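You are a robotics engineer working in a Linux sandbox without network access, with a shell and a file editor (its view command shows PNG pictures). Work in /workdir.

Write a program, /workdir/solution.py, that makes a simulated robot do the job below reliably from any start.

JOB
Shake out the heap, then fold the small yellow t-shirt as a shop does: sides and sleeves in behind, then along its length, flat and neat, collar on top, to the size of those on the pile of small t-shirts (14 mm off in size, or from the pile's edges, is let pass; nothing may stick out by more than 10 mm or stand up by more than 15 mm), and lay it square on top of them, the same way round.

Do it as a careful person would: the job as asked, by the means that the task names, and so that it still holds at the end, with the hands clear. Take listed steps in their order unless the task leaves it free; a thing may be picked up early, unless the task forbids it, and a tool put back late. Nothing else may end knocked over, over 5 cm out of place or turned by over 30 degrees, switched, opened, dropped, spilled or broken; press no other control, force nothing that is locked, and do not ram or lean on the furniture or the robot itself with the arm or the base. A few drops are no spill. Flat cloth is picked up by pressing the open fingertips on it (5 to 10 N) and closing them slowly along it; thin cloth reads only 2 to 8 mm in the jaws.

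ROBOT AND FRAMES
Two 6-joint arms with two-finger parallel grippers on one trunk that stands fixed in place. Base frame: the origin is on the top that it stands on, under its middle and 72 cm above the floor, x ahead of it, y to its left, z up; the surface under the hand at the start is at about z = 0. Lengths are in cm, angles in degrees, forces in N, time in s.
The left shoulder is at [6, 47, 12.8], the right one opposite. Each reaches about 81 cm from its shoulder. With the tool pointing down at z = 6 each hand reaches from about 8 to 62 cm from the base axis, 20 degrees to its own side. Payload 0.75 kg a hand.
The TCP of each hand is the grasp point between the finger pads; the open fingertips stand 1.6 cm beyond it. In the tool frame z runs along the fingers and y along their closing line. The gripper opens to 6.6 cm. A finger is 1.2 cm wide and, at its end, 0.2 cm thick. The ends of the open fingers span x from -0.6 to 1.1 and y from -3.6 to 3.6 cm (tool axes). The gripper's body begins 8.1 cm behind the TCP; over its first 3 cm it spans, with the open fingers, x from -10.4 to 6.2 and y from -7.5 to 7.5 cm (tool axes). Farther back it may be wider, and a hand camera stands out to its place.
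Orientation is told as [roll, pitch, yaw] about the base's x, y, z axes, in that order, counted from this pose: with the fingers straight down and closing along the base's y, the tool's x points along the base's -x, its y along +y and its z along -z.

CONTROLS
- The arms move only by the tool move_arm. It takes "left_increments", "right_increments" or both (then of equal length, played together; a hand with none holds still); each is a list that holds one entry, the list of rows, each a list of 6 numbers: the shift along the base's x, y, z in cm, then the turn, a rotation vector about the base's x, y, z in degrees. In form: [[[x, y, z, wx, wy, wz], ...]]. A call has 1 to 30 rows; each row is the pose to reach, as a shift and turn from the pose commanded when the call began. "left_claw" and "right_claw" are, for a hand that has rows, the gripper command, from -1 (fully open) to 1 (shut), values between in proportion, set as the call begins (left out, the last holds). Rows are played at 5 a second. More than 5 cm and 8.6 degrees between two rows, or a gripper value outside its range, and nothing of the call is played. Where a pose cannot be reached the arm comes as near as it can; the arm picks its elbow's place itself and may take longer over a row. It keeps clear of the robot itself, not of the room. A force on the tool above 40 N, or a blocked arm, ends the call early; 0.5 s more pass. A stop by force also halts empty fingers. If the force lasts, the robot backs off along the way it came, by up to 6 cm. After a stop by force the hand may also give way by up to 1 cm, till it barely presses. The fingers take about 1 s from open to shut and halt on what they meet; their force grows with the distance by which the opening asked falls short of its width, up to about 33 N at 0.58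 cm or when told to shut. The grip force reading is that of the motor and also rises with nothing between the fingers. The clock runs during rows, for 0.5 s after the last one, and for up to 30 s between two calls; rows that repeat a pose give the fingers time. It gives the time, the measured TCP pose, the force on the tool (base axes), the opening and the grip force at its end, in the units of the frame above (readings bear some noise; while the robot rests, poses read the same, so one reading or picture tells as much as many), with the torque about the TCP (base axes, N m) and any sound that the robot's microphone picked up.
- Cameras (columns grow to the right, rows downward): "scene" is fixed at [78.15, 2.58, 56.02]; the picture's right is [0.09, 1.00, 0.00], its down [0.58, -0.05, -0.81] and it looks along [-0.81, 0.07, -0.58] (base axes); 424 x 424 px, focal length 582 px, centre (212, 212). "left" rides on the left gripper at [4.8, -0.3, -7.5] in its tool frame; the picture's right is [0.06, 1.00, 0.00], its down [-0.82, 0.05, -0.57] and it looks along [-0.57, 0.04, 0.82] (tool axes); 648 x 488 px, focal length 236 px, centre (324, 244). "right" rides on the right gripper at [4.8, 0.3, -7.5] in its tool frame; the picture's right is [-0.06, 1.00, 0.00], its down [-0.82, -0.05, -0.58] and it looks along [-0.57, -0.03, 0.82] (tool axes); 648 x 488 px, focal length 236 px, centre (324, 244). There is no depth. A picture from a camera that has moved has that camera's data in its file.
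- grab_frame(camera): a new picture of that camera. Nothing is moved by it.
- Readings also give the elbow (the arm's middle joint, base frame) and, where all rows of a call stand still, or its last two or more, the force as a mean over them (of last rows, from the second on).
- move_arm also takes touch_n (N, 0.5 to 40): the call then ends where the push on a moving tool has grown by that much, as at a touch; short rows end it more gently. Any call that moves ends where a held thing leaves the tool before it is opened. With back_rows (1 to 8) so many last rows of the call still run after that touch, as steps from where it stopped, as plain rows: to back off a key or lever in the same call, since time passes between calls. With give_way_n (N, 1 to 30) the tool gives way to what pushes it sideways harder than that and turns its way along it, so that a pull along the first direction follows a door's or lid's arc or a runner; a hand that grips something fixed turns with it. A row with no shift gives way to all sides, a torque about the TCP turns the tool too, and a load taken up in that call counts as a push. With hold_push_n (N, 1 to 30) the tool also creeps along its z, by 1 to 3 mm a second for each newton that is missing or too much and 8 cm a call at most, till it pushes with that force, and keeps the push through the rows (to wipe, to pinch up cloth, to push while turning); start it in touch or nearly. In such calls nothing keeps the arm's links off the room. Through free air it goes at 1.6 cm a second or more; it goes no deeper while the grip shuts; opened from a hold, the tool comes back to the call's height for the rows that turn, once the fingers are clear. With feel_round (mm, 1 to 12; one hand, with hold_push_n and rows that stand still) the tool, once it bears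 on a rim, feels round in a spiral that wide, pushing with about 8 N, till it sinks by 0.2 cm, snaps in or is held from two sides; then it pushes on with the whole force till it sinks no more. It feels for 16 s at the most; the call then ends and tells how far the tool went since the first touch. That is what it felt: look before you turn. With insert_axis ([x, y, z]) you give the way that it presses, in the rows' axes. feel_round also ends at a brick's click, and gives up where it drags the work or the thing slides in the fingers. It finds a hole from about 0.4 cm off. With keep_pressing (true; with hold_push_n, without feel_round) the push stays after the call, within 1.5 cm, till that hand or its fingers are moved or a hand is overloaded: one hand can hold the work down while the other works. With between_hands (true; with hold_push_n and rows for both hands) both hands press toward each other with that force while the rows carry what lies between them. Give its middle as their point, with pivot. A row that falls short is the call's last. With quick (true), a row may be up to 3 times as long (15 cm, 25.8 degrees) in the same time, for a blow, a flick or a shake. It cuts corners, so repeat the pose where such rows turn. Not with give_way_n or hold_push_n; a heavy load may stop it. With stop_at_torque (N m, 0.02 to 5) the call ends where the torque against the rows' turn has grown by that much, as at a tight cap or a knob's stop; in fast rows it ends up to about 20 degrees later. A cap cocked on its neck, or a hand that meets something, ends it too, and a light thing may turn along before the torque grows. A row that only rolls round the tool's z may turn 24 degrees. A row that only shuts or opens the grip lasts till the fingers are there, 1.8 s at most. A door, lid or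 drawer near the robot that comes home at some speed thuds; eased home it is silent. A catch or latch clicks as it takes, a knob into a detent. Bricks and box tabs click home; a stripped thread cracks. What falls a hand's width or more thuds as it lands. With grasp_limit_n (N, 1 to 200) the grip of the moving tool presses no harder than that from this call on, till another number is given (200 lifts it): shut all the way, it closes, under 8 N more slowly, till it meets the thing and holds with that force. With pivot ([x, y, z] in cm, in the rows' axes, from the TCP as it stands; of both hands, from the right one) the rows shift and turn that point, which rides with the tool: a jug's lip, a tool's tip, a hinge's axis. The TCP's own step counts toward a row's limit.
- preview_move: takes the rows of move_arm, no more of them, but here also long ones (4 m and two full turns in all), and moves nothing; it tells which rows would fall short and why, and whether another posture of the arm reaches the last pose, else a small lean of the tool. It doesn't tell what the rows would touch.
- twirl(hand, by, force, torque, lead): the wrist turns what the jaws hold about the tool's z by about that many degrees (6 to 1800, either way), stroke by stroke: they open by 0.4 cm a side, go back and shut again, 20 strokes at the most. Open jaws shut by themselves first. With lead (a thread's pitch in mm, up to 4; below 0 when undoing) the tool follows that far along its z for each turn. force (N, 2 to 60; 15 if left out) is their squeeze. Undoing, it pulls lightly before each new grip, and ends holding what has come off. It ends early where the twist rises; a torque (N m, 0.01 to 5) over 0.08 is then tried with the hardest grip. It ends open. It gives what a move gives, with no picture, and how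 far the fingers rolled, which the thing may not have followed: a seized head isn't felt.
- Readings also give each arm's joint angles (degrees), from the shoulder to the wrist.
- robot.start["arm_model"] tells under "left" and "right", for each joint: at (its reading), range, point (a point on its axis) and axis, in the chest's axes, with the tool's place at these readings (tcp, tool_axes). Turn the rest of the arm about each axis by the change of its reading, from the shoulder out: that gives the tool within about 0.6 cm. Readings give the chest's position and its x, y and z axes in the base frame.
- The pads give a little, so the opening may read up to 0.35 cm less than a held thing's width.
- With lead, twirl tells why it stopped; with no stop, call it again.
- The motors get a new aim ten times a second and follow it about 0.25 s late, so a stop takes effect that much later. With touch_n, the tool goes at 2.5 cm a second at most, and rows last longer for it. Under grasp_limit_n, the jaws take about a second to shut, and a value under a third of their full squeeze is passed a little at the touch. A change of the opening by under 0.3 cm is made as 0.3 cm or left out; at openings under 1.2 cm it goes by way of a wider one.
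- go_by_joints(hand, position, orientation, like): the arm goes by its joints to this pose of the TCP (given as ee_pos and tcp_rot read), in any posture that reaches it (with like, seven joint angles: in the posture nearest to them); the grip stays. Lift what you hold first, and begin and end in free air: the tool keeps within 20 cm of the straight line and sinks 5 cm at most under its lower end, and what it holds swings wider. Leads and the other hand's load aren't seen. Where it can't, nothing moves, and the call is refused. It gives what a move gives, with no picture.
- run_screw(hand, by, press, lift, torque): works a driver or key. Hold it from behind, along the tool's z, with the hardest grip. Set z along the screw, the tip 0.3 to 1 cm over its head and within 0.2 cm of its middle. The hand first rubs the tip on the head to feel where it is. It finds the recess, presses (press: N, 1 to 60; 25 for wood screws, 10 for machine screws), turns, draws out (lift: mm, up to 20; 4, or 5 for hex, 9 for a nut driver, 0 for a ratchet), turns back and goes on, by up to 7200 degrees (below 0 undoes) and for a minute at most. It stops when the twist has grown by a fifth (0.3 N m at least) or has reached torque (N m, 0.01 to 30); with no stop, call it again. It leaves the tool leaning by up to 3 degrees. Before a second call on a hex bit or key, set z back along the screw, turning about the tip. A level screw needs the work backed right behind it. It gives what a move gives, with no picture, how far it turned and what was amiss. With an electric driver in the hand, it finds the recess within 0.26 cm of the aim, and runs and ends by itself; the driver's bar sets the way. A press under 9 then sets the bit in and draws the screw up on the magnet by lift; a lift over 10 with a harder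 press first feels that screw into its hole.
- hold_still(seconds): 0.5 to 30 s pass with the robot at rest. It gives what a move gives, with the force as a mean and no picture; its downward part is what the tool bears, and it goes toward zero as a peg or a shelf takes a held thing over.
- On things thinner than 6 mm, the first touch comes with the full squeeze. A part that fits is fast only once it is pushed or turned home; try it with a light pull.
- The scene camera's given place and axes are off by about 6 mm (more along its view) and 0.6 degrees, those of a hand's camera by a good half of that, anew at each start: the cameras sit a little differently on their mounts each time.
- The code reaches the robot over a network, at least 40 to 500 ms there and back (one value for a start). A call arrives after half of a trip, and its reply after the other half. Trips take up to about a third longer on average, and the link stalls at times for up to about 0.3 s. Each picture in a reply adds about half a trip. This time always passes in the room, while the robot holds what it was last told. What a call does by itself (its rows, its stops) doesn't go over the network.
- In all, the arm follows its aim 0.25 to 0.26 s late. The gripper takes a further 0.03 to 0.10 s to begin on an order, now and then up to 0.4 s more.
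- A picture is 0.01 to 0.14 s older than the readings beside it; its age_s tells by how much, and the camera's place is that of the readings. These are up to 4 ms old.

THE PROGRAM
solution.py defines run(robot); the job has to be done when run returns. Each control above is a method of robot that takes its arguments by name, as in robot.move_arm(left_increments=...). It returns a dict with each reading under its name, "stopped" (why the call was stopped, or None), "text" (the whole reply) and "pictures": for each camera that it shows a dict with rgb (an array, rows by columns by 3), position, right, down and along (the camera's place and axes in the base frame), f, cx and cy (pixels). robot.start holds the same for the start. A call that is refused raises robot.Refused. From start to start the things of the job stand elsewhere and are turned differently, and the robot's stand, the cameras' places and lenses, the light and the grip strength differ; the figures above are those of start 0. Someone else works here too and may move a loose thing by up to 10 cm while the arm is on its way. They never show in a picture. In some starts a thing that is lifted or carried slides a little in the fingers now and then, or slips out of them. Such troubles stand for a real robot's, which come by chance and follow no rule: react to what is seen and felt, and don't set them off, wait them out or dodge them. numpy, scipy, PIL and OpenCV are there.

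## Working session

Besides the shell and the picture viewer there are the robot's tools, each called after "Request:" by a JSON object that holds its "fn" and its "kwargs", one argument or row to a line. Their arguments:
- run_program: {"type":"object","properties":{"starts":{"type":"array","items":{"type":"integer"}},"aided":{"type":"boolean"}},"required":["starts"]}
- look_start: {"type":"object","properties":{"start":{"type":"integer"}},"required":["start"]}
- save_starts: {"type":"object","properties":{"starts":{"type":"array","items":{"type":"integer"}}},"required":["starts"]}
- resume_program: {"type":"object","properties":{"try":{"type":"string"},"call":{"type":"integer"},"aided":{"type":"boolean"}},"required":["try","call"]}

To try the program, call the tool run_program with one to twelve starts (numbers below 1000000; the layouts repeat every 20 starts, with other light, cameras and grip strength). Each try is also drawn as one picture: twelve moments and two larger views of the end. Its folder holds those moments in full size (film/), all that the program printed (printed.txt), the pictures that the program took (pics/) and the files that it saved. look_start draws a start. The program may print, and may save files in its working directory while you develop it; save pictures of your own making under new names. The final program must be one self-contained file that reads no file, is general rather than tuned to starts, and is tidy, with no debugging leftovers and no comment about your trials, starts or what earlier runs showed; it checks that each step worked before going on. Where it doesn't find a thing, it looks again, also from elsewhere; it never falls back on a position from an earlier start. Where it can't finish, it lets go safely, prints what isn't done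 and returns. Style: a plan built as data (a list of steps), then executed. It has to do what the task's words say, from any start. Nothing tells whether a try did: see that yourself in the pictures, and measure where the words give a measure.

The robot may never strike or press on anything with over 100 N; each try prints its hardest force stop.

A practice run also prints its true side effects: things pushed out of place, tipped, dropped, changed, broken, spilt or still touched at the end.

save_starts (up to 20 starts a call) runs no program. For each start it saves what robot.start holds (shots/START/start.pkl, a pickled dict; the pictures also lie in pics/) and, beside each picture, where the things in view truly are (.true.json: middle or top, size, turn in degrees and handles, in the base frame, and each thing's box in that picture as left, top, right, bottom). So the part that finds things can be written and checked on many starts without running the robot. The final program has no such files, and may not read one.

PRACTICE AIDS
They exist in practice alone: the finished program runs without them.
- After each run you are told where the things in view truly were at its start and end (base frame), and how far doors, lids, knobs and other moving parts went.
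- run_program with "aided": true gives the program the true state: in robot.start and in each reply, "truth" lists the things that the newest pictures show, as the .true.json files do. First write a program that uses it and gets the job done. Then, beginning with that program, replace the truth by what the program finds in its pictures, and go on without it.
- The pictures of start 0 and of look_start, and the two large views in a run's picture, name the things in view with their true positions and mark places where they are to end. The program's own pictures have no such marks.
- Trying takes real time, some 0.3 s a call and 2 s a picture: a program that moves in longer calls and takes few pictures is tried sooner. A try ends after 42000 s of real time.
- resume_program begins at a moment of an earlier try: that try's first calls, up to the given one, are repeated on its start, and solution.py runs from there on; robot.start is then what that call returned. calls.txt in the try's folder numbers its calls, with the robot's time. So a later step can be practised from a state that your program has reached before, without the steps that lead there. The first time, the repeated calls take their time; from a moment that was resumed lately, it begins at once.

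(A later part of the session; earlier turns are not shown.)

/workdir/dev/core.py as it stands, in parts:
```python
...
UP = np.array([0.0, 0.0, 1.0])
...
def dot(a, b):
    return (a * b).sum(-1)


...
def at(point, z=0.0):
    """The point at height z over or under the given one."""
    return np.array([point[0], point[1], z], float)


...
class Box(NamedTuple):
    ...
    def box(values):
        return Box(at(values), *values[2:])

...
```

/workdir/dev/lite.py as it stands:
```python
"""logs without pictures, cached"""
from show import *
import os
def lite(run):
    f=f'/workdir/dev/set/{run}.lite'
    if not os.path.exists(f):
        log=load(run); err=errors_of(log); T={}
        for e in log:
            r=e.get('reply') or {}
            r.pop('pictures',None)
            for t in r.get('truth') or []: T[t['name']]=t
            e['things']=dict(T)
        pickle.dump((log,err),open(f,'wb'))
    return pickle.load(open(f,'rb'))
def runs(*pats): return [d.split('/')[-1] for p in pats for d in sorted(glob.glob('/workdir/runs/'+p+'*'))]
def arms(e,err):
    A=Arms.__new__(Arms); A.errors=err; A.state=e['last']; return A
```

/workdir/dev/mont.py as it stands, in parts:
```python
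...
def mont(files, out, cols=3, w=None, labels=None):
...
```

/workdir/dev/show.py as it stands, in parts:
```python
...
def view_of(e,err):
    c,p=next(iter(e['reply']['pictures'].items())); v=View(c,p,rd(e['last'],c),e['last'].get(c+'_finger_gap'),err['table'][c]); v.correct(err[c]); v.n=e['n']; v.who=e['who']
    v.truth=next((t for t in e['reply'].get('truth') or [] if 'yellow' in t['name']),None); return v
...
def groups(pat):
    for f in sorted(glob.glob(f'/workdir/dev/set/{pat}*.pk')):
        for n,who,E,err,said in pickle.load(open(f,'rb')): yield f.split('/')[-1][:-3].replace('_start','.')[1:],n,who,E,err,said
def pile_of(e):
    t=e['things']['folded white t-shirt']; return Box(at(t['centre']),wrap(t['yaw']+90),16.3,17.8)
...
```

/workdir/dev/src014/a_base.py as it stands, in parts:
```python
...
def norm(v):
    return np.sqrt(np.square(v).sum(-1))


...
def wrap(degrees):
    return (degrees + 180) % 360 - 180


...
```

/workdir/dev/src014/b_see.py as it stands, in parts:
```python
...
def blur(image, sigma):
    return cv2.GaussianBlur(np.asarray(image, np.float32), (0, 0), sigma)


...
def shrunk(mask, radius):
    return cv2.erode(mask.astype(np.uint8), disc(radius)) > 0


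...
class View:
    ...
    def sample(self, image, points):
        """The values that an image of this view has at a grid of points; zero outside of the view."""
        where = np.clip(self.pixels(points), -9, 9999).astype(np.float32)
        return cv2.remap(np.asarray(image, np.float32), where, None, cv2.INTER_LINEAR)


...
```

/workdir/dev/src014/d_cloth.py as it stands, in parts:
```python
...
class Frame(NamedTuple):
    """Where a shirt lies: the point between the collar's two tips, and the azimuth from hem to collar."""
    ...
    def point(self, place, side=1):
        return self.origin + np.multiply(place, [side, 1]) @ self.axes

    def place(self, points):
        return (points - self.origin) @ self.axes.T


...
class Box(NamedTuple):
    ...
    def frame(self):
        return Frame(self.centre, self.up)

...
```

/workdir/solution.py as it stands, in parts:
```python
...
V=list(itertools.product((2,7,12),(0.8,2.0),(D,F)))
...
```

```bash
cd /workdir/dev; OMP_NUM_THREADS=1 python3 t29.py 014 2>&1 | grep -v "aim \|box " | cut -c1-150
```

```text
== 014_start80 variant (2, 0.8, {-1: (6.9, 6.2), 1: (7.1, 5.9)}) [[-7.7, -7.8, -7.6, -8.0, -8.0], [7.7, 7.6, 7.7, 7.5, 7.8]] 2.8
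  # 92 span 12.0 z  5.7 dz  2.2 lean  19  19 yaw   0   0 gap 6.60 6.56 |   2.7  16.4 |  -3.6  17.0 |  -5.2  11.2 |   1.2  11.8 |  -0.1  17.9
  # 95 span 10.5 z  0.7 dz  0.1 lean  21  20 yaw  -1  -1 gap 6.32 6.44 |   3.1  15.2 |  -3.2  16.0 |  -5.4   9.6 |   1.0  10.5 |  -0.3  17.1
  # 96 span 10.0 z  0.6 dz  0.1 lean  21  21 yaw  -1  -2 gap 0.68 0.64 |   3.5  12.7 |  -3.6  13.3 |  -5.7   7.2 |   0.8   8.1 |  -0.5  14.5
  # 97 span 11.3 z  2.0 dz  0.6 lean  19  19 yaw   1   1 gap 0.64 0.64 |   2.8  12.5 |  -3.9  12.9 |  -5.6   7.9 |   1.0   8.2 |  -0.1  14.6
  # 98 span  9.7 z 22.1 dz -0.4 lean  34  23 yaw  -4  -4 gap 0.64 0.64 |   2.0  12.7 |  -3.4  13.0 |  -1.0  12.7 |  -0.3  10.3 |  -1.4  15.3
  #102 span 10.8 z 18.3 dz  0.8 lean  29  22 yaw   1   0 gap 0.64 0.64 |   3.4  12.3 |  -4.1  13.5 |  -1.1  13.1 |  -0.1  10.7 |   0.1  15.2
  #104 span 11.1 z  5.8 dz -1.0 lean  22  23 yaw   1   1 gap 0.64 0.64 |   4.7  10.2 |  -4.2   9.4 |  -1.0  10.7 |   0.3   9.8 |   0.1  14.6
== 014_start83 variant (2, 0.8, {-1: (7.1, 5.6), 1: (7.3, 5.3)}) [[-7.6, -7.6, -7.6, -7.3, -7.0], [8.0, 7.7, 7.3, 7.1, 6.9]] 2.9
  # 99 span 11.6 z  5.6 dz  1.7 lean  19  19 yaw   1   2 gap 6.60 6.60 |   1.9  16.7 |  -0.4  15.9 |  -1.4   8.7 |   1.6  12.1 |   1.9  17.4
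  #102 span  9.9 z  0.6 dz  0.3 lean  21  20 yaw   0  -0 gap 6.32 6.29 |   2.3  15.7 |  -0.3  14.9 |  -1.6   6.7 |   1.2  10.9 |   1.7  16.7
  #103 span  9.3 z  0.6 dz  0.4 lean  21  21 yaw  -1  -2 gap 0.61 0.58 |   3.1  13.4 |  -0.9  12.9 |  -1.8   4.7 |   0.6   8.9 |   1.2  14.2
  #104 span 10.7 z  1.9 dz  1.1 lean  19  19 yaw   1   1 gap 0.58 0.58 |   2.4  13.3 |  -1.1  12.9 |  -1.8   5.0 |   0.9   9.1 |   1.8  14.3
  #105 span  9.2 z 21.9 dz -0.4 lean  33  23 yaw  -3  -4 gap 0.58 0.58 |   2.2  13.4 |  -1.5  13.3 |   0.1  13.1 |   1.1  12.1 |   0.7  15.2
  #109 span 10.0 z 18.4 dz  0.4 lean  29  22 yaw   1   1 gap 0.58 0.58 |   2.4  13.1 |  -2.0  13.8 |   0.2  13.5 |   1.3  11.9 |   1.7  15.0
  #111 span 10.1 z  5.9 dz -0.8 lean  22  24 yaw   0  -0 gap 0.58 0.54 |   3.9  11.0 |  -2.3  11.0 |   1.0  11.1 |   1.8  10.1 |   1.9  14.6
== 014_start84 variant (2, 2.0, {-1: (6.9, 6.2), 1: (7.1, 5.9)}) [[-7.7, -7.5, -7.7, -8.4, -10.5], [8.0, 7.7, 7.5, 7.6, 8.5]] 3.0
  # 99 span 11.8 z  5.8 dz  1.9 lean  19  19 yaw   1   1 gap 6.55 6.60 |   8.2  15.3 |  -9.5  10.8 |  -2.2   9.7 |   3.1  10.5 |   1.6  16.6
  #102 span 10.0 z  0.6 dz  0.1 lean  21  21 yaw   2   1 gap 6.55 6.32 |   8.1  14.3 |  -9.4   9.8 |  -2.2   7.9 |   3.0   8.8 |   1.8  15.9
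  #103 span  9.5 z  0.6 dz  0.1 lean  21  21 yaw   4   3 gap 0.65 0.70 |   8.0  12.8 |  -9.4   7.0 |  -2.2   5.8 |   3.1   6.8 |   2.2  13.3
  #104 span 11.2 z  2.0 dz  0.6 lean  18  19 yaw   4   4 gap 0.62 0.70 |   8.0  12.4 |  -9.7   7.0 |  -2.4   6.1 |   2.9   6.9 |   1.9  13.4
  #105 span 10.4 z 22.0 dz -0.2 lean  31  23 yaw  -4  -5 gap 0.62 0.70 |   7.8  12.6 |  -7.3  10.9 |  -1.7  11.1 |  -0.1  10.2 |   0.5  13.9
  #109 span 11.2 z 18.4 dz  0.1 lean  27  22 yaw  -0   0 gap 0.62 0.70 |   8.3  12.5 |  -7.7  11.1 |  -1.4  11.1 |   0.1  10.2 |   1.0  13.8
  #111 span 11.7 z  6.0 dz -0.6 lean  26  23 yaw   3   2 gap 0.62 0.70 |   9.3   9.1 |  -7.7   8.0 |  -1.1   9.1 |   0.1   8.2 |   1.7  12.4
== 014_start85 variant (2, 2.0, {-1: (7.1, 5.6), 1: (7.3, 5.3)}) [[-7.7, -7.6, -7.5, -7.3, -7.1], [8.0, 7.7, 7.3, 7.1, 7.2]] 2.5
  # 87 span 11.3 z  5.7 dz  2.2 lean  19  19 yaw   0   0 gap 6.55 6.57 |   3.1  17.0 |  -0.5  16.6 |  -0.4  11.1 |  -2.6  11.8 |  -0.1  17.8
  # 90 span  9.7 z  0.7 dz  0.2 lean  21  21 yaw  -1  -2 gap 6.45 6.27 |   3.8  15.7 |   0.0  15.5 |  -0.5   9.8 |  -2.9  10.6 |  -0.4  17.0
  # 91 span  9.4 z  0.7 dz  0.2 lean  21  21 yaw  -1  -2 gap 0.69 0.70 |   4.5  13.2 |  -0.7  13.4 |  -0.6   7.8 |  -2.8   8.6 |  -0.2  14.7
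  # 92 span 10.5 z  2.1 dz  0.9 lean  19  19 yaw   1   1 gap 0.68 0.68 |   3.9  13.2 |  -1.2  13.3 |  -0.4   8.2 |  -2.6   8.8 |   0.2  14.9
  # 93 span 10.6 z 21.9 dz -0.4 lean  32  24 yaw  -3  -3 gap 0.68 0.68 |   3.7  14.0 |  -2.0  13.6 |   1.6  12.8 |  -2.4  10.2 |   0.2  15.2
  # 97 span 11.1 z 18.6 dz  0.3 lean  27  22 yaw  -0   1 gap 0.68 0.68 |   5.0  13.8 |  -1.7  13.9 |   2.4  12.8 |  -1.7  10.4 |   1.1  15.1
  # 99 span 11.6 z  6.0 dz -0.5 lean  25  23 yaw   5   2 gap 0.68 0.68 |   5.8  12.0 |  -1.5  11.1 |   3.6  10.7 |  -1.6   9.9 |   0.4  14.7
== 014_start89 variant (7, 0.8, {-1: (6.9, 6.2), 1: (7.1, 5.9)}) [[-7.9, -7.8, -7.6, -7.5, -7.8], [7.9, 7.8, 7.6, 7.4, 7.6]] 2.9
  # 80 span 12.1 z  5.5 dz  2.2 lean  20  19 yaw   1   1 gap 6.59 6.55 |   3.7  17.3 |  -2.3  16.7 |   0.4  11.7 |   2.0  11.4 |   1.1  17.9
  # 83 span 10.1 z  0.7 dz  0.2 lean  20  20 yaw  -1  -2 gap 6.40 6.28 |   4.2  16.4 |  -1.9  16.0 |  -0.4  10.1 |   1.2  10.4 |   0.2  16.8
  # 84 span  9.4 z  0.6 dz  0.2 lean  21  21 yaw  -3  -4 gap 0.82 0.66 |   5.2  13.7 |  -2.0  13.1 |  -0.4   7.7 |   1.1   8.0 |   0.1  14.1
  # 85 span 11.0 z  2.0 dz  0.9 lean  18  19 yaw  -0  -1 gap 0.78 0.66 |   4.4  13.6 |  -2.6  12.7 |  -0.2   7.8 |   1.2   7.7 |   0.1  14.2
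  # 86 span  8.4 z 22.1 dz -0.5 lean  43  28 yaw   1   0 gap 0.78 0.66 |   1.9  14.4 |  -0.8  13.0 |   1.0  10.5 |   1.5   9.7 |  -1.1  14.9
  # 90 span 10.2 z 17.6 dz -0.4 lean  38  27 yaw  -1  -1 gap 0.78 0.66 |   2.7  13.5 |  -1.5  13.0 |   1.1  10.2 |   1.1  10.7 |  -0.5  14.8
  # 92 span 11.0 z  5.8 dz -1.1 lean  25  29 yaw   3   3 gap 0.82 0.66 |   4.1  10.8 |  -1.2  11.5 |   1.1   7.3 |   0.9  10.3 |   0.4  14.1
== 014_start91 variant (7, 0.8, {-1: (7.1, 5.6), 1: (7.3, 5.3)}) [[-7.9, -7.6, -7.5, -7.3, -7.3], [7.6, 7.5, 7.5, 7.4, 7.5]] 2.7
  # 89 span 11.4 z  5.6 dz  1.8 lean  19  20 yaw  -1   0 gap 6.61 6.58 |   2.7  16.6 |  -1.0  16.2 |  -0.5  12.3 |   0.4  11.6 |  -0.3  18.3
  # 92 span  9.9 z  0.6 dz  0.4 lean  21  20 yaw   0  -1 gap 6.30 6.47 |   2.9  15.8 |  -0.9  15.4 |  -0.1  10.8 |   0.8  10.5 |   0.2  17.2
  # 93 span  9.1 z  0.6 dz  0.4 lean  22  21 yaw  -0  -1 gap 0.70 0.70 |   3.2  13.1 |  -2.0  12.7 |  -0.1   8.7 |   0.8   8.3 |   0.4  14.8
  # 94 span 10.9 z  1.9 dz  1.1 lean  19  19 yaw   2   2 gap 0.67 0.67 |   2.8  13.1 |  -2.3  12.7 |   0.1   8.9 |   0.9   8.4 |   0.7  15.0
  # 95 span  9.1 z 22.2 dz -1.0 lean  36  28 yaw  -6  -6 gap 0.67 0.64 |   1.8  14.1 |  -2.7  13.2 |   0.3  13.0 |  -2.0   9.8 |  -1.0  15.3
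  # 99 span  9.8 z 17.8 dz  1.1 lean  32  27 yaw   1   1 gap 0.67 0.64 |   3.3  13.2 |  -2.4  13.7 |   0.9  13.8 |  -0.3  10.0 |   2.2  15.0
  #101 span 10.2 z  6.0 dz -0.8 lean  27  28 yaw   1   2 gap 0.67 0.64 |   5.0  12.7 |  -3.0  11.8 |   1.7  12.7 |  -1.3   9.6 |   0.8  15.0
== 014_start92 variant (7, 2.0, {-1: (6.9, 6.2), 1: (7.1, 5.9)}) [[-8.3, -8.0, -7.8, -7.7, -7.5], [8.2, 8.2, 8.0, 8.2, 8.7]] 2.6
  # 99 span 12.2 z  5.5 dz  2.2 lean  19  19 yaw  -1  -1 gap 6.61 6.61 |   4.9  16.4 |  -1.5  15.9 |   0.5  12.5 |  -2.3  11.6 |  -0.8  17.8
  #102 span 11.4 z  0.7 dz  0.3 lean  21  20 yaw   1   1 gap 6.31 6.31 |   4.4  15.3 |  -2.0  14.7 |   1.2  11.5 |  -1.6  10.8 |   0.4  17.6
  #103 span 10.8 z  0.5 dz  0.6 lean  21  21 yaw  -0  -0 gap 0.72 0.61 |   4.9  12.9 |  -2.8  12.5 |   0.7   9.5 |  -2.1   8.5 |   0.1  15.3
  #104 span 12.2 z  1.9 dz  1.0 lean  19  19 yaw   3   3 gap 0.65 0.49 |   3.9  12.9 |  -3.5  12.3 |   0.9   9.5 |  -2.0   8.3 |   0.3  15.2
  #105 span 11.8 z 22.3 dz -0.6 lean  28  28 yaw  -2  -3 gap 0.65 0.49 |   5.4  14.2 |  -4.2  12.2 |   0.4  11.7 |  -0.9  11.6 |  -2.6  15.4
  #109 span 12.3 z 17.5 dz -1.2 lean  25  27 yaw  -2  -1 gap 0.65 0.49 |   5.5  13.4 |  -4.8  12.1 |  -0.0  11.6 |  -0.5  12.0 |  -3.1  15.1
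  #111 span 13.2 z  6.4 dz  0.9 lean  28  28 yaw   0   1 gap 0.65 0.49 |   5.9  11.9 |  -5.1  11.7 |   1.7  11.3 |   0.0  12.2 |  -1.0  15.9
== 014_start93 variant (7, 2.0, {-1: (7.1, 5.6), 1: (7.3, 5.3)}) [[-8.0, -7.8, -7.4, -7.2, -7.2], [8.0, 7.6, 7.5, 7.6, 7.7]] 2.6
  # 92 span 11.5 z  5.6 dz  2.2 lean  19  19 yaw  -1  -0 gap 6.59 6.59 |   1.1  16.2 |  -3.6  16.3 |   2.9  12.2 |   1.3  12.6 |   0.4  18.5
  # 95 span 10.0 z  0.7 dz  0.2 lean  21  20 yaw  -1  -2 gap 6.32 6.40 |   1.3  15.3 |  -3.4  15.4 |   2.9  10.7 |   1.4  11.5 |   0.6  17.4
  # 96 span  9.4 z  0.6 dz  0.2 lean  21  21 yaw  -2  -3 gap 0.59 0.70 |   2.1  13.0 |  -3.6  12.5 |   2.9   8.7 |   1.1   9.0 |   0.2  14.7
  # 97 span 10.8 z  2.1 dz  0.6 lean  19  19 yaw   0  -0 gap 0.55 0.70 |   0.9  13.0 |  -4.3  12.4 |   2.9   8.7 |   1.1   9.0 |   0.1  14.8
  # 98 span 10.3 z 22.3 dz -0.9 lean  37  28 yaw  -4  -4 gap 0.55 0.70 |   0.3  13.8 |  -4.8  12.8 |  -1.9  11.0 |  -1.0  11.9 |  -1.5  15.4
  #102 span 11.1 z 17.9 dz  0.7 lean  32  27 yaw  -1   0 gap 0.55 0.70 |   3.0  13.6 |  -5.3  13.6 |  -1.0  11.4 |   0.4  12.2 |   0.5  15.3
  #104 span 11.6 z  6.2 dz -0.4 lean  27  28 yaw   2   2 gap 0.55 0.70 |   3.7  11.5 |  -4.9  10.8 |  -1.9  10.1 |   0.9  11.5 |  -0.4  15.2
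== 014_start94 variant (12, 0.8, {-1: (6.9, 6.2), 1: (7.1, 5.9)}) [[-7.8, -7.7, -7.6, -7.8, -7.8], [7.7, 7.7, 7.5, 7.6, 8.0]] 2.6
  # 92 span 11.6 z  5.8 dz  1.8 lean  19  20 yaw   2   3 gap 6.60 6.60 |   2.5  17.4 |  -4.1  15.3 |   3.1  11.3 |   5.7  10.8 |   1.8  18.3
  # 95 span 11.1 z  0.6 dz  0.4 lean  21  20 yaw   0  -0 gap 6.31 6.31 |   3.4  16.2 |  -3.4  14.3 |   3.2   9.9 |   5.8   9.2 |   1.6  17.3
  # 96 span 10.5 z  0.6 dz  0.5 lean  21  21 yaw  -2  -3 gap 0.68 0.65 |   4.3  13.8 |  -3.4  12.1 |   3.2   8.0 |   5.4   7.0 |   1.0  14.6
  # 97 span 11.9 z  1.9 dz  1.1 lean  18  19 yaw   2   2 gap 0.64 0.61 |   3.3  13.7 |  -4.1  12.0 |   3.4   8.1 |   5.5   7.2 |   1.6  14.7
  # 98 span 10.3 z 22.2 dz -0.2 lean  33  33 yaw  -2  -3 gap 0.64 0.61 |   2.4  14.0 |  -4.1  12.3 |   0.9  10.7 |   1.3  11.8 |   0.1  15.3
  #102 span 11.1 z 17.5 dz -1.5 lean  30  32 yaw  -0   0 gap 0.64 0.60 |   1.7  13.5 |  -5.0  11.8 |   0.4  10.2 |   0.7  12.4 |  -1.2  15.4
  #104 span 11.9 z  6.7 dz  0.4 lean  33  33 yaw   0   1 gap 0.62 0.48 |   2.9  10.2 |  -5.0   9.7 |   0.6  10.4 |   1.6  10.1 |   1.6  14.8
== 014_start95 variant (12, 0.8, {-1: (7.1, 5.6), 1: (7.3, 5.3)}) [[-7.8, -8.6, -8.2, -8.3, -8.4], [7.9, 7.7, 7.4, 7.1, 7.1]] 3.0
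  # 92 span 12.1 z  5.6 dz  1.8 lean  19  19 yaw  -0  -0 gap 6.54 6.57 |   3.2  15.9 |  -4.9  15.3 |  -7.2  12.0 |   2.3  11.1 |   1.5  17.8
  # 95 span 10.3 z  0.7 dz  0.1 lean  21  20 yaw   0   0 gap 6.54 6.27 |   3.0  14.9 |  -5.2  14.1 |  -7.1  10.7 |   2.4   9.8 |   1.6  17.0
  # 96 span  9.8 z  0.6 dz  0.1 lean  21  21 yaw  -0  -1 gap 0.60 0.66 |   4.2  12.4 |  -5.1  11.5 |  -7.6   7.9 |   1.9   7.8 |   0.7  14.7
  # 97 span 11.2 z  2.0 dz  0.7 lean  19  19 yaw   1   1 gap 0.60 0.66 |   3.8  12.0 |  -5.3  11.3 |  -7.6   8.6 |   1.9   8.0 |   0.6  14.9
  # 98 span  9.6 z 22.1 dz -0.6 lean  33  33 yaw  -0  -1 gap 0.60 0.63 |   1.8  13.0 |  -4.0  11.2 |  -1.8  11.9 |   0.1  11.5 |   0.1  15.6
  #102 span 10.4 z 17.5 dz -1.2 lean  31  32 yaw  -1   0 gap 0.60 0.63 |   2.5  13.2 |  -4.4  11.0 |  -1.8  11.6 |  -0.1  12.2 |  -0.8  15.4
  #104 span 11.1 z  6.6 dz  0.5 lean  34  32 yaw  -1  -0 gap 0.57 0.63 |   2.8  11.1 |  -5.5   8.7 |  -2.2  11.2 |  -0.1  11.3 |   0.1  15.2
== 014_start96 variant (12, 2.0, {-1: (6.9, 6.2), 1: (7.1, 5.9)}) [[-8.1, -7.8, -7.8, -7.8, -7.6], [7.9, 7.9, 7.8, 8.0, 8.2]] 2.9
  #105 span 12.5 z  5.6 dz  2.0 lean  19  20 yaw   2   2 gap 6.59 6.59 |   4.0  17.2 |  -3.0  16.1 |  -0.6  11.8 |   2.1  10.9 |   1.1  17.5
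  #108 span 11.2 z  0.7 dz  0.2 lean  21  20 yaw  -2  -3 gap 6.30 6.30 |   5.2  16.0 |  -2.0  15.1 |  -1.1  10.4 |   1.6   9.7 |   0.3  16.5
  #109 span 11.0 z  0.7 dz  0.2 lean  21  21 yaw  -2  -3 gap 0.75 0.67 |   5.5  14.0 |  -2.8  12.8 |  -1.1   8.3 |   1.6   7.6 |   0.5  14.1
  #110 span 12.2 z  2.1 dz  0.9 lean  19  19 yaw  -0  -0 gap 0.69 0.66 |   4.8  14.0 |  -3.2  12.5 |  -1.0   8.6 |   1.7   7.7 |   0.7  14.3
  #111 span 11.7 z 22.3 dz -0.9 lean  37  33 yaw  -0  -1 gap 0.67 0.66 |   4.4  14.2 |  -4.2  12.1 |  -1.3  11.6 |   0.6  10.9 |  -0.8  15.1
  #115 span 12.3 z 18.1 dz  1.4 lean  33  32 yaw  -2  -1 gap 0.67 0.66 |   6.5  13.3 |  -2.6  13.1 |   0.3  12.1 |   1.8  10.3 |   2.3  15.0
  #117 span 13.3 z  5.9 dz -0.5 lean  32  33 yaw   1   1 gap 0.67 0.66 |   8.8  10.4 |  -3.2   9.6 |  -0.3   9.6 |   1.9   9.4 |   0.7  13.9
== 014_start99 variant (12, 2.0, {-1: (7.1, 5.6), 1: (7.3, 5.3)}) [[-8.0, -8.0, -7.7, -7.4, -7.1], [8.0, 7.9, 7.8, 7.7, 7.8]] 2.8
  # 87 span 12.0 z  5.6 dz  2.0 lean  20  19 yaw  -1  -1 gap 6.60 6.60 |   3.7  16.7 |  -0.7  16.0 |  -2.7  10.2 |   0.6  11.7 |  -0.3  18.0
  # 90 span 10.7 z  0.7 dz  0.1 lean  21  21 yaw  -1  -1 gap 6.32 6.32 |   3.9  15.4 |  -0.8  14.9 |  -2.8   8.7 |   0.5  10.5 |  -0.3  17.2
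  # 91 span 10.2 z  0.6 dz  0.1 lean  21  21 yaw  -0  -1 gap 0.80 0.64 |   4.6  12.9 |  -1.3  12.4 |  -2.7   6.5 |   0.4   8.3 |  -0.3  14.5
  # 92 span 11.9 z  2.0 dz  0.8 lean  18  19 yaw   1   0 gap 0.80 0.64 |   4.0  12.7 |  -1.7  12.1 |  -3.0   6.5 |   0.2   8.1 |  -0.5  14.5
  # 93 span 11.2 z 22.3 dz -0.9 lean  33  33 yaw  -0  -1 gap 0.80 0.64 |   2.1  13.3 |  -1.1  11.8 |  -0.4  10.2 |   0.7  12.7 |  -2.8  14.6
  # 97 span 11.8 z 17.7 dz -1.6 lean  31  33 yaw  -1  -1 gap 0.80 0.64 |   2.0  13.5 |  -1.9  11.6 |  -1.1  10.2 |   1.0  13.0 |  -3.5  14.4
  # 99 span 12.5 z  6.6 dz  1.8 lean  34  32 yaw  -1  -0 gap 0.76 0.64 |   3.3  10.9 |  -1.9   8.9 |  -0.9   9.9 |   1.6  11.3 |  -0.9  14.4
```

```bash
cd /workdir/dev; cat t27.py; cat show.py; cat mk.py; cat > t38.py <<'EOF'
"""pile estimate vs truth, in the true pile frame"""
from lite import *
import re
E=[]
for run in runs(*sys.argv[1:]):
    log,err=lite(run); out=[]
    for e in log:
        if e['what']=='say' and e['text'].startswith(('pile','box')):
            T=e['things']; w=T['folded white t-shirt']; F=Frame(at(w['centre']),w['yaw']+90)
            if e['text'].startswith('pile'): n=list(map(float,re.findall(r'-?\d+\.?\d*',e['text'])))
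            out.append([*np.round(F.place(at(n)),1).tolist(),round(wrap(n[2]-F.up))])
            if e['text'].startswith('box'): break
    print(run,out); E+=out[-2:-1]
print(np.mean(E,0),np.std(E,0))
EOF
OMP_NUM_THREADS=1 python3 t38.py 013 014
```

```text
"""height map of the package from flow between rectified views"""
from show import *
ims=[];labs=[]; Z=6
def heights(V,box):
    grid=box.frame.point(np.stack(np.meshgrid(np.arange(12,-12,-.125),np.arange(-12,12,.125)),-1))+Z*UP
    def tex(v):
        l=v.sample(v.light,grid); return np.uint8(np.clip(128+1200*(blur(l,1)-blur(l,6)),0,255))
    sl=lambda v:(box.frame.place(grid)-box.frame.place(v.place))*[-1,1]/(v.place[2]-Z)
    H=[]
    for v in V[1:]:
        d=sl(v)-sl(V[0])
        if norm(d).mean()<.2: continue
        fl=cv2.DISOpticalFlow_create(2).calc(tex(V[0]),tex(v),None)*.125
        H.append(Z+dot(fl,d)/dot(d,d))
    return H,shrunk(V[0].sample(V[0].yellow|V[0].petal,grid)>.5,4)
for name,n,who,E,err,said in groups(sys.argv[1]):
    if 'fold_onto_pile/measure' in who and name.split('.')[1] in sys.argv[2:]:
        P=pile_of(E[0]); V=[view_of(e,err) for e in E]; H,m=heights(V,P); m=binary_fill_holes(m); M=np.median(H,0)
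        print(name,E[0]['things']['small yellow t-shirt']['top_z'],[np.round(np.percentile(h[m],[50,98]),1).tolist() for h in H+[M]])
        ims.append(cv2.resize(crop(V[0],P.frame,Z,12,8),(288,288))); labs.append(name)
        for h in (H+[M]*3)[:3]+[M]: ims.append(cv2.resize(cv2.applyColorMap(np.uint8(np.clip((h-4)/5,0,1)*255*m),cv2.COLORMAP_JET),(288,288))); labs.append('')
mont(ims,'/workdir/view/a.jpg',5,260,labs)
from core import *; from rec import load; from mont import mont
import ast, sys
def rd(last,h):
    a=Arms.__new__(Arms); a.state=last; return a.reading(h) if h in HANDS else None
def errors_of(log):
    t=[e['text'] for e in log if e['what']=='say' and e['text'].startswith('cal')]
    return {'table':{c:View('scene',p).table_colour for c,p in log[0]['reply']['pictures'].items()},**{k:np.array(v) for k,v in ast.literal_eval(t[-1][t[-1].rindex('{'):]).items()}}
def view_of(e,err):
    c,p=next(iter(e['reply']['pictures'].items())); v=View(c,p,rd(e['last'],c),e['last'].get(c+'_finger_gap'),err['table'][c]); v.correct(err[c]); v.n=e['n']; v.who=e['who']
    v.truth=next((t for t in e['reply'].get('truth') or [] if 'yellow' in t['name']),None); return v
def looks(log,who=''): return [e for e in log if e['what']=='grab_frame' and who in e['who']]
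def top(v,c=(32,4),half=28,s=7,z=0.3):
    X,Y=np.meshgrid(c[0]+half-np.arange(2*half*s)/s,c[1]+half-np.arange(2*half*s)/s,indexing='ij')
    im=np.ascontiguousarray(v.sample(v.rgb[...,::-1],np.stack([X,Y,0*X+z],-1)).astype(np.uint8))
    px=lambda p:(int(round((c[1]+half-p[1])*s)),int(round((c[0]+half-p[0])*s)))
    if getattr(v,'truth',None):
        for p,col in zip(v.truth['own_corners']+[v.truth['neck']],[(0,0,255),(255,0,0),(0,160,0),(255,0,255),(0,0,0)]): cv2.circle(im,px(v.spots(v.pixels(np.array(p)),z)),2,col,-1)
    return im,px
def draw(C,M=None,c=(32,4),half=28,s=7,ends=True):
    ims=[top(v,c,half,s,C.z) for v in C.views[-2:]]; px=ims[0][1]
    X,Y=np.meshgrid(c[0]+half-np.arange(2*half*s)/s,c[1]+half-np.arange(2*half*s)/s,indexing='ij'); G=np.stack([X,Y,0*X+C.z],-1)
    W=[v.sample(v.open_pixels(),G)*1e6/(1+norm(G-v.place))+1e-9 for v in C.views[-2:]]
    im=np.ascontiguousarray(np.where((W[0]>=W[-1])[...,None],ims[0][0],ims[-1][0]))
    if M is not None:
        for p,w in zip(M.frame.point(M.PLACES)[::2],M.support[::2]): cv2.circle(im,px(p),1,(0,255,0) if w>.6 else (0,0,255),-1)
    if ends:
        for e in C.loose_ends():
            cv2.line(im,px(e.point),px(e.point+2*e.inward),(255,0,0),1); cv2.putText(im,f'{e.worth*10:.0f}',px(e.point-2*e.inward),0,.4,(255,255,255),1)
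    return im
def surveys(log,who='survey'):
    err=errors_of(log); L=looks(log,who); out=[]
    for e in L:
        if out and out[-1][-1].n==e['n']-1: out[-1].append(view_of(e,err))
        else: out.append([view_of(e,err)])
    return out
if __name__=='__main__':
    who,cam,cols=sys.argv[1],sys.argv[2],int(sys.argv[3]); ims=[];labs=[]
    for run in sys.argv[4:]:
        log=load(run); err=errors_of(log)
        for e in looks(log,who):
            if cam not in e['args']['camera']: continue
            v=view_of(e,err); ims.append(top(v)[0]); labs.append(f"{run[9:]} #{v.n}")
    mont(ims,'/workdir/view/a.jpg',cols,min(392,1900//cols),labs)
import pickle,glob
def groups(pat):
    for f in sorted(glob.glob(f'/workdir/dev/set/{pat}*.pk')):
        for n,who,E,err,said in pickle.load(open(f,'rb')): yield f.split('/')[-1][:-3].replace('_start','.')[1:],n,who,E,err,said
def pile_of(e):
    t=e['things']['folded white t-shirt']; return Box(at(t['centre']),wrap(t['yaw']+90),16.3,17.8)
def crop(v,F,z,half=14,s=10,image=None):
    a,d=np.meshgrid(half-np.arange(2*half*s)/s,-half+np.arange(2*half*s)/s); G=F.point(np.stack([a,d],-1))+z*UP
    return np.ascontiguousarray(np.clip(v.sample(v.rgb[...,::-1] if image is None else image,G),0,255).astype(np.uint8))
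"""collects surveys (with truth) of the given runs into small pickles: dev/set/RUN.pk = [(n, who, [look entries], err, what was done before)]"""
from show import *
import pickle,glob,os
os.makedirs('/workdir/dev/set',exist_ok=True)
for pat in sys.argv[1:]:
  for run in sorted(glob.glob(f'/workdir/runs/{pat}*')):
    run=run.split('/')[-1]
    try: log=load(run); err=errors_of(log)
    except Exception as x: print(run,x); continue
    G=[]; T={}; said=''; pile0=None; moves=[]; held=False; prev=None
    for e in log:
        for t in (e.get('reply') or {}).get('truth') or []:
            if t['name'] in T and 'centre' in t and 'push' not in e.get('who','') and ('white' in t['name'] or 'yellow' in t['name'] and not held):
                d=norm(np.subtract(t['centre'],T[t['name']]['centre']))
                if d>1: moves.append((e['n'],e['who'][-25:],t['name'][:12],round(d,1)))
            T[t['name']]=t
        if 'hold_push_n' in e.get('args',{}): held=True
        if e['what']=='say' and e['text'].split()[0] in('did','setback','folded'): said=e['text']
        if e['what']=='grab_frame':
            e['things']=dict(T)
            if G and G[-1][1]==e['who'] and ('survey' not in e['who'] or G[-1][2][-1]['n']==e['n']-1): G[-1][2].append(e)
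            else: G.append((e['n'],e['who'],[e],err,said))
    pickle.dump(G,open(f'/workdir/dev/set/{run}.pk','wb')); print(run,len(G),moves)
013_start60 [[0.3, -1.0, 1], [0.3, -1.0, 1], [-0.3, -0.8, 1], [-0.2, -0.7, 1], [0.3, -0.9, 1]]
013_start61 [[0.5, -0.3, 1], [0.6, -0.1, 1], [0.3, -0.2, 0], [0.4, -0.3, 0]]
013_start62 [[0.2, 0.4, -1], [0.2, 0.4, -1], [0.3, 0.2, 0], [0.3, 0.2, 0]]
013_start65 [[-0.1, -0.4, 0], [-0.1, -0.4, 0], [-0.1, -0.4, 0], [-0.2, -0.3, 1], [-0.1, -0.4, 0], [0.2, -0.8, 2]]
013_start66 [[0.2, -0.5, 1], [0.2, -0.5, 1], [0.3, -0.5, 0], [0.2, -0.5, 0], [0.2, -0.5, 0]]
013_start67 [[0.9, -0.1, 0], [0.9, 0.0, 0], [0.9, -0.1, 0], [0.9, -0.2, 0], [1.0, -0.2, 0]]
013_start68 [[-0.0, -0.7, 0], [-0.0, -0.7, 0], [-0.0, -0.8, -1], [0.0, -0.8, 0], [0.0, -0.8, 0]]
013_start69 [[-0.1, -0.3, 0], [-0.1, -0.3, 0], [-0.1, -0.2, 1], [-0.1, -0.1, 0]]
013_start70 [[0.3, 0.8, -1], [0.2, 0.8, -1], [0.2, 0.6, 0], [0.1, 0.2, -1]]
013_start71 [[0.2, -0.3, 1], [0.2, -0.2, 1], [0.3, -0.2, 0], [0.3, -0.2, 0]]
013_start77 [[0.3, -0.1, 0], [0.3, -0.1, 0], [0.2, -0.1, 0], [0.2, -0.1, 0]]
013_start78 [[-0.4, 0.1, 0], [-0.4, 0.1, -1], [-0.2, 0.2, -1], [-0.2, 0.2, -1]]
014_start80 [[0.4, -0.9, 1], [0.4, -0.9, 1], [-0.1, -0.7, 0], [-0.0, -0.7, 0]]
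014_start83 [[0.1, -0.3, 0], [0.1, -0.3, 0], [0.1, -0.4, 0], [-0.0, -0.4, 0], [-0.0, -0.4, 0]]
014_start84 [[0.0, -0.6, 0], [0.0, -0.6, 1], [-0.1, -0.4, 0], [-0.1, -0.5, 1], [-0.1, -0.5, 1]]
014_start85 [[-0.1, -0.1, 0], [-0.1, -0.2, 0], [-0.1, -0.2, 0], [0.1, -0.1, 0], [0.1, -0.1, 0]]
014_start89 [[0.0, -0.4, 0], [0.0, -0.4, 0], [-0.1, -0.3, -1], [-0.1, -0.3, -1]]
014_start91 [[0.2, 0.0, 1], [0.3, -0.1, 0], [0.3, -0.1, 0], [0.3, -0.1, 0]]
014_start92 [[0.2, 0.7, -1], [0.2, 0.7, -1], [0.4, 0.2, -1], [0.3, 0.3, 0], [0.3, 0.3, 0]]
014_start93 [[0.1, 0.2, 1], [0.2, 0.2, 0], [0.2, 0.1, 1], [0.2, 0.1, 1]]
014_start94 [[-0.1, -0.2, 0], [-0.1, -0.2, 0], [0.1, -0.1, -1], [0.1, -0.1, -1]]
014_start95 [[0.2, 0.0, 0], [0.2, 0.0, -1], [0.3, -0.1, -1], [0.3, -0.1, -1]]
014_start96 [[0.4, -0.5, 0], [0.4, -0.6, 0], [-0.1, -0.5, 0], [-0.1, -0.5, 0]]
014_start99 [[-0.1, -0.2, 0], [0.1, -0.1, 0], [-0.0, -0.1, 1], [-0.0, -0.1, 0], [-0.0, -0.1, 0]]
[ 0.1125 -0.2     0.    ] [0.23859397 0.32787193 0.57735027]
```

```bash
cd /workdir/dev; cat > t39.py <<'EOF'
"""final layings: top view, height map, raw slanted views"""
from show import *
ims=[];labs=[]; Z=6
def heights(V,box):
    grid=box.frame.point(np.stack(np.meshgrid(np.arange(12,-12,-.125),np.arange(-12,12,.125)),-1))+Z*UP
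    def tex(v):
        l=v.sample(v.light,grid); return np.uint8(np.clip(128+1200*(blur(l,1)-blur(l,6)),0,255))
    sl=lambda v:(box.frame.place(grid)-box.frame.place(v.place))*[-1,1]/(v.place[2]-Z)
    H=[]
    for v in V[1:]:
        d=sl(v)-sl(V[0])
        if norm(d).mean()<.2: continue
        fl=cv2.DISOpticalFlow_create(2).calc(tex(V[0]),tex(v),None)*.125
        H.append(Z+dot(fl,d)/dot(d,d))
    return H,shrunk(V[0].sample(V[0].yellow|V[0].petal,grid)>.5,4)
for name,n,who,E,err,said in groups(sys.argv[1]):
    if 'fold_onto_pile/measure' in who:
        P=pile_of(E[0]); V=[view_of(e,err) for e in E]; H,m=heights(V,P); m=binary_fill_holes(m); M=np.median(H,0)
        ims.append(cv2.resize(cv2.applyColorMap(np.uint8(np.clip((M-4)/4.5,0,1)*255*m),cv2.COLORMAP_JET),(288,288))); labs.append(name+' '+str(E[0]['things']['small yellow t-shirt']['top_z']))
mont(ims,'/workdir/view/a.jpg',6,240,labs)
EOF
OMP_NUM_THREADS=1 python3 t39.py 014; ls ../runs/014_start85/film | head -20
```

```text
00_0s.png
01_29s.png
02_41s.png
03_60s.png
04_71s.png
05_85s.png
06_105s.png
07_120s.png
08_143s.png
09_158s.png
10_177s.png
11_209s.png
```

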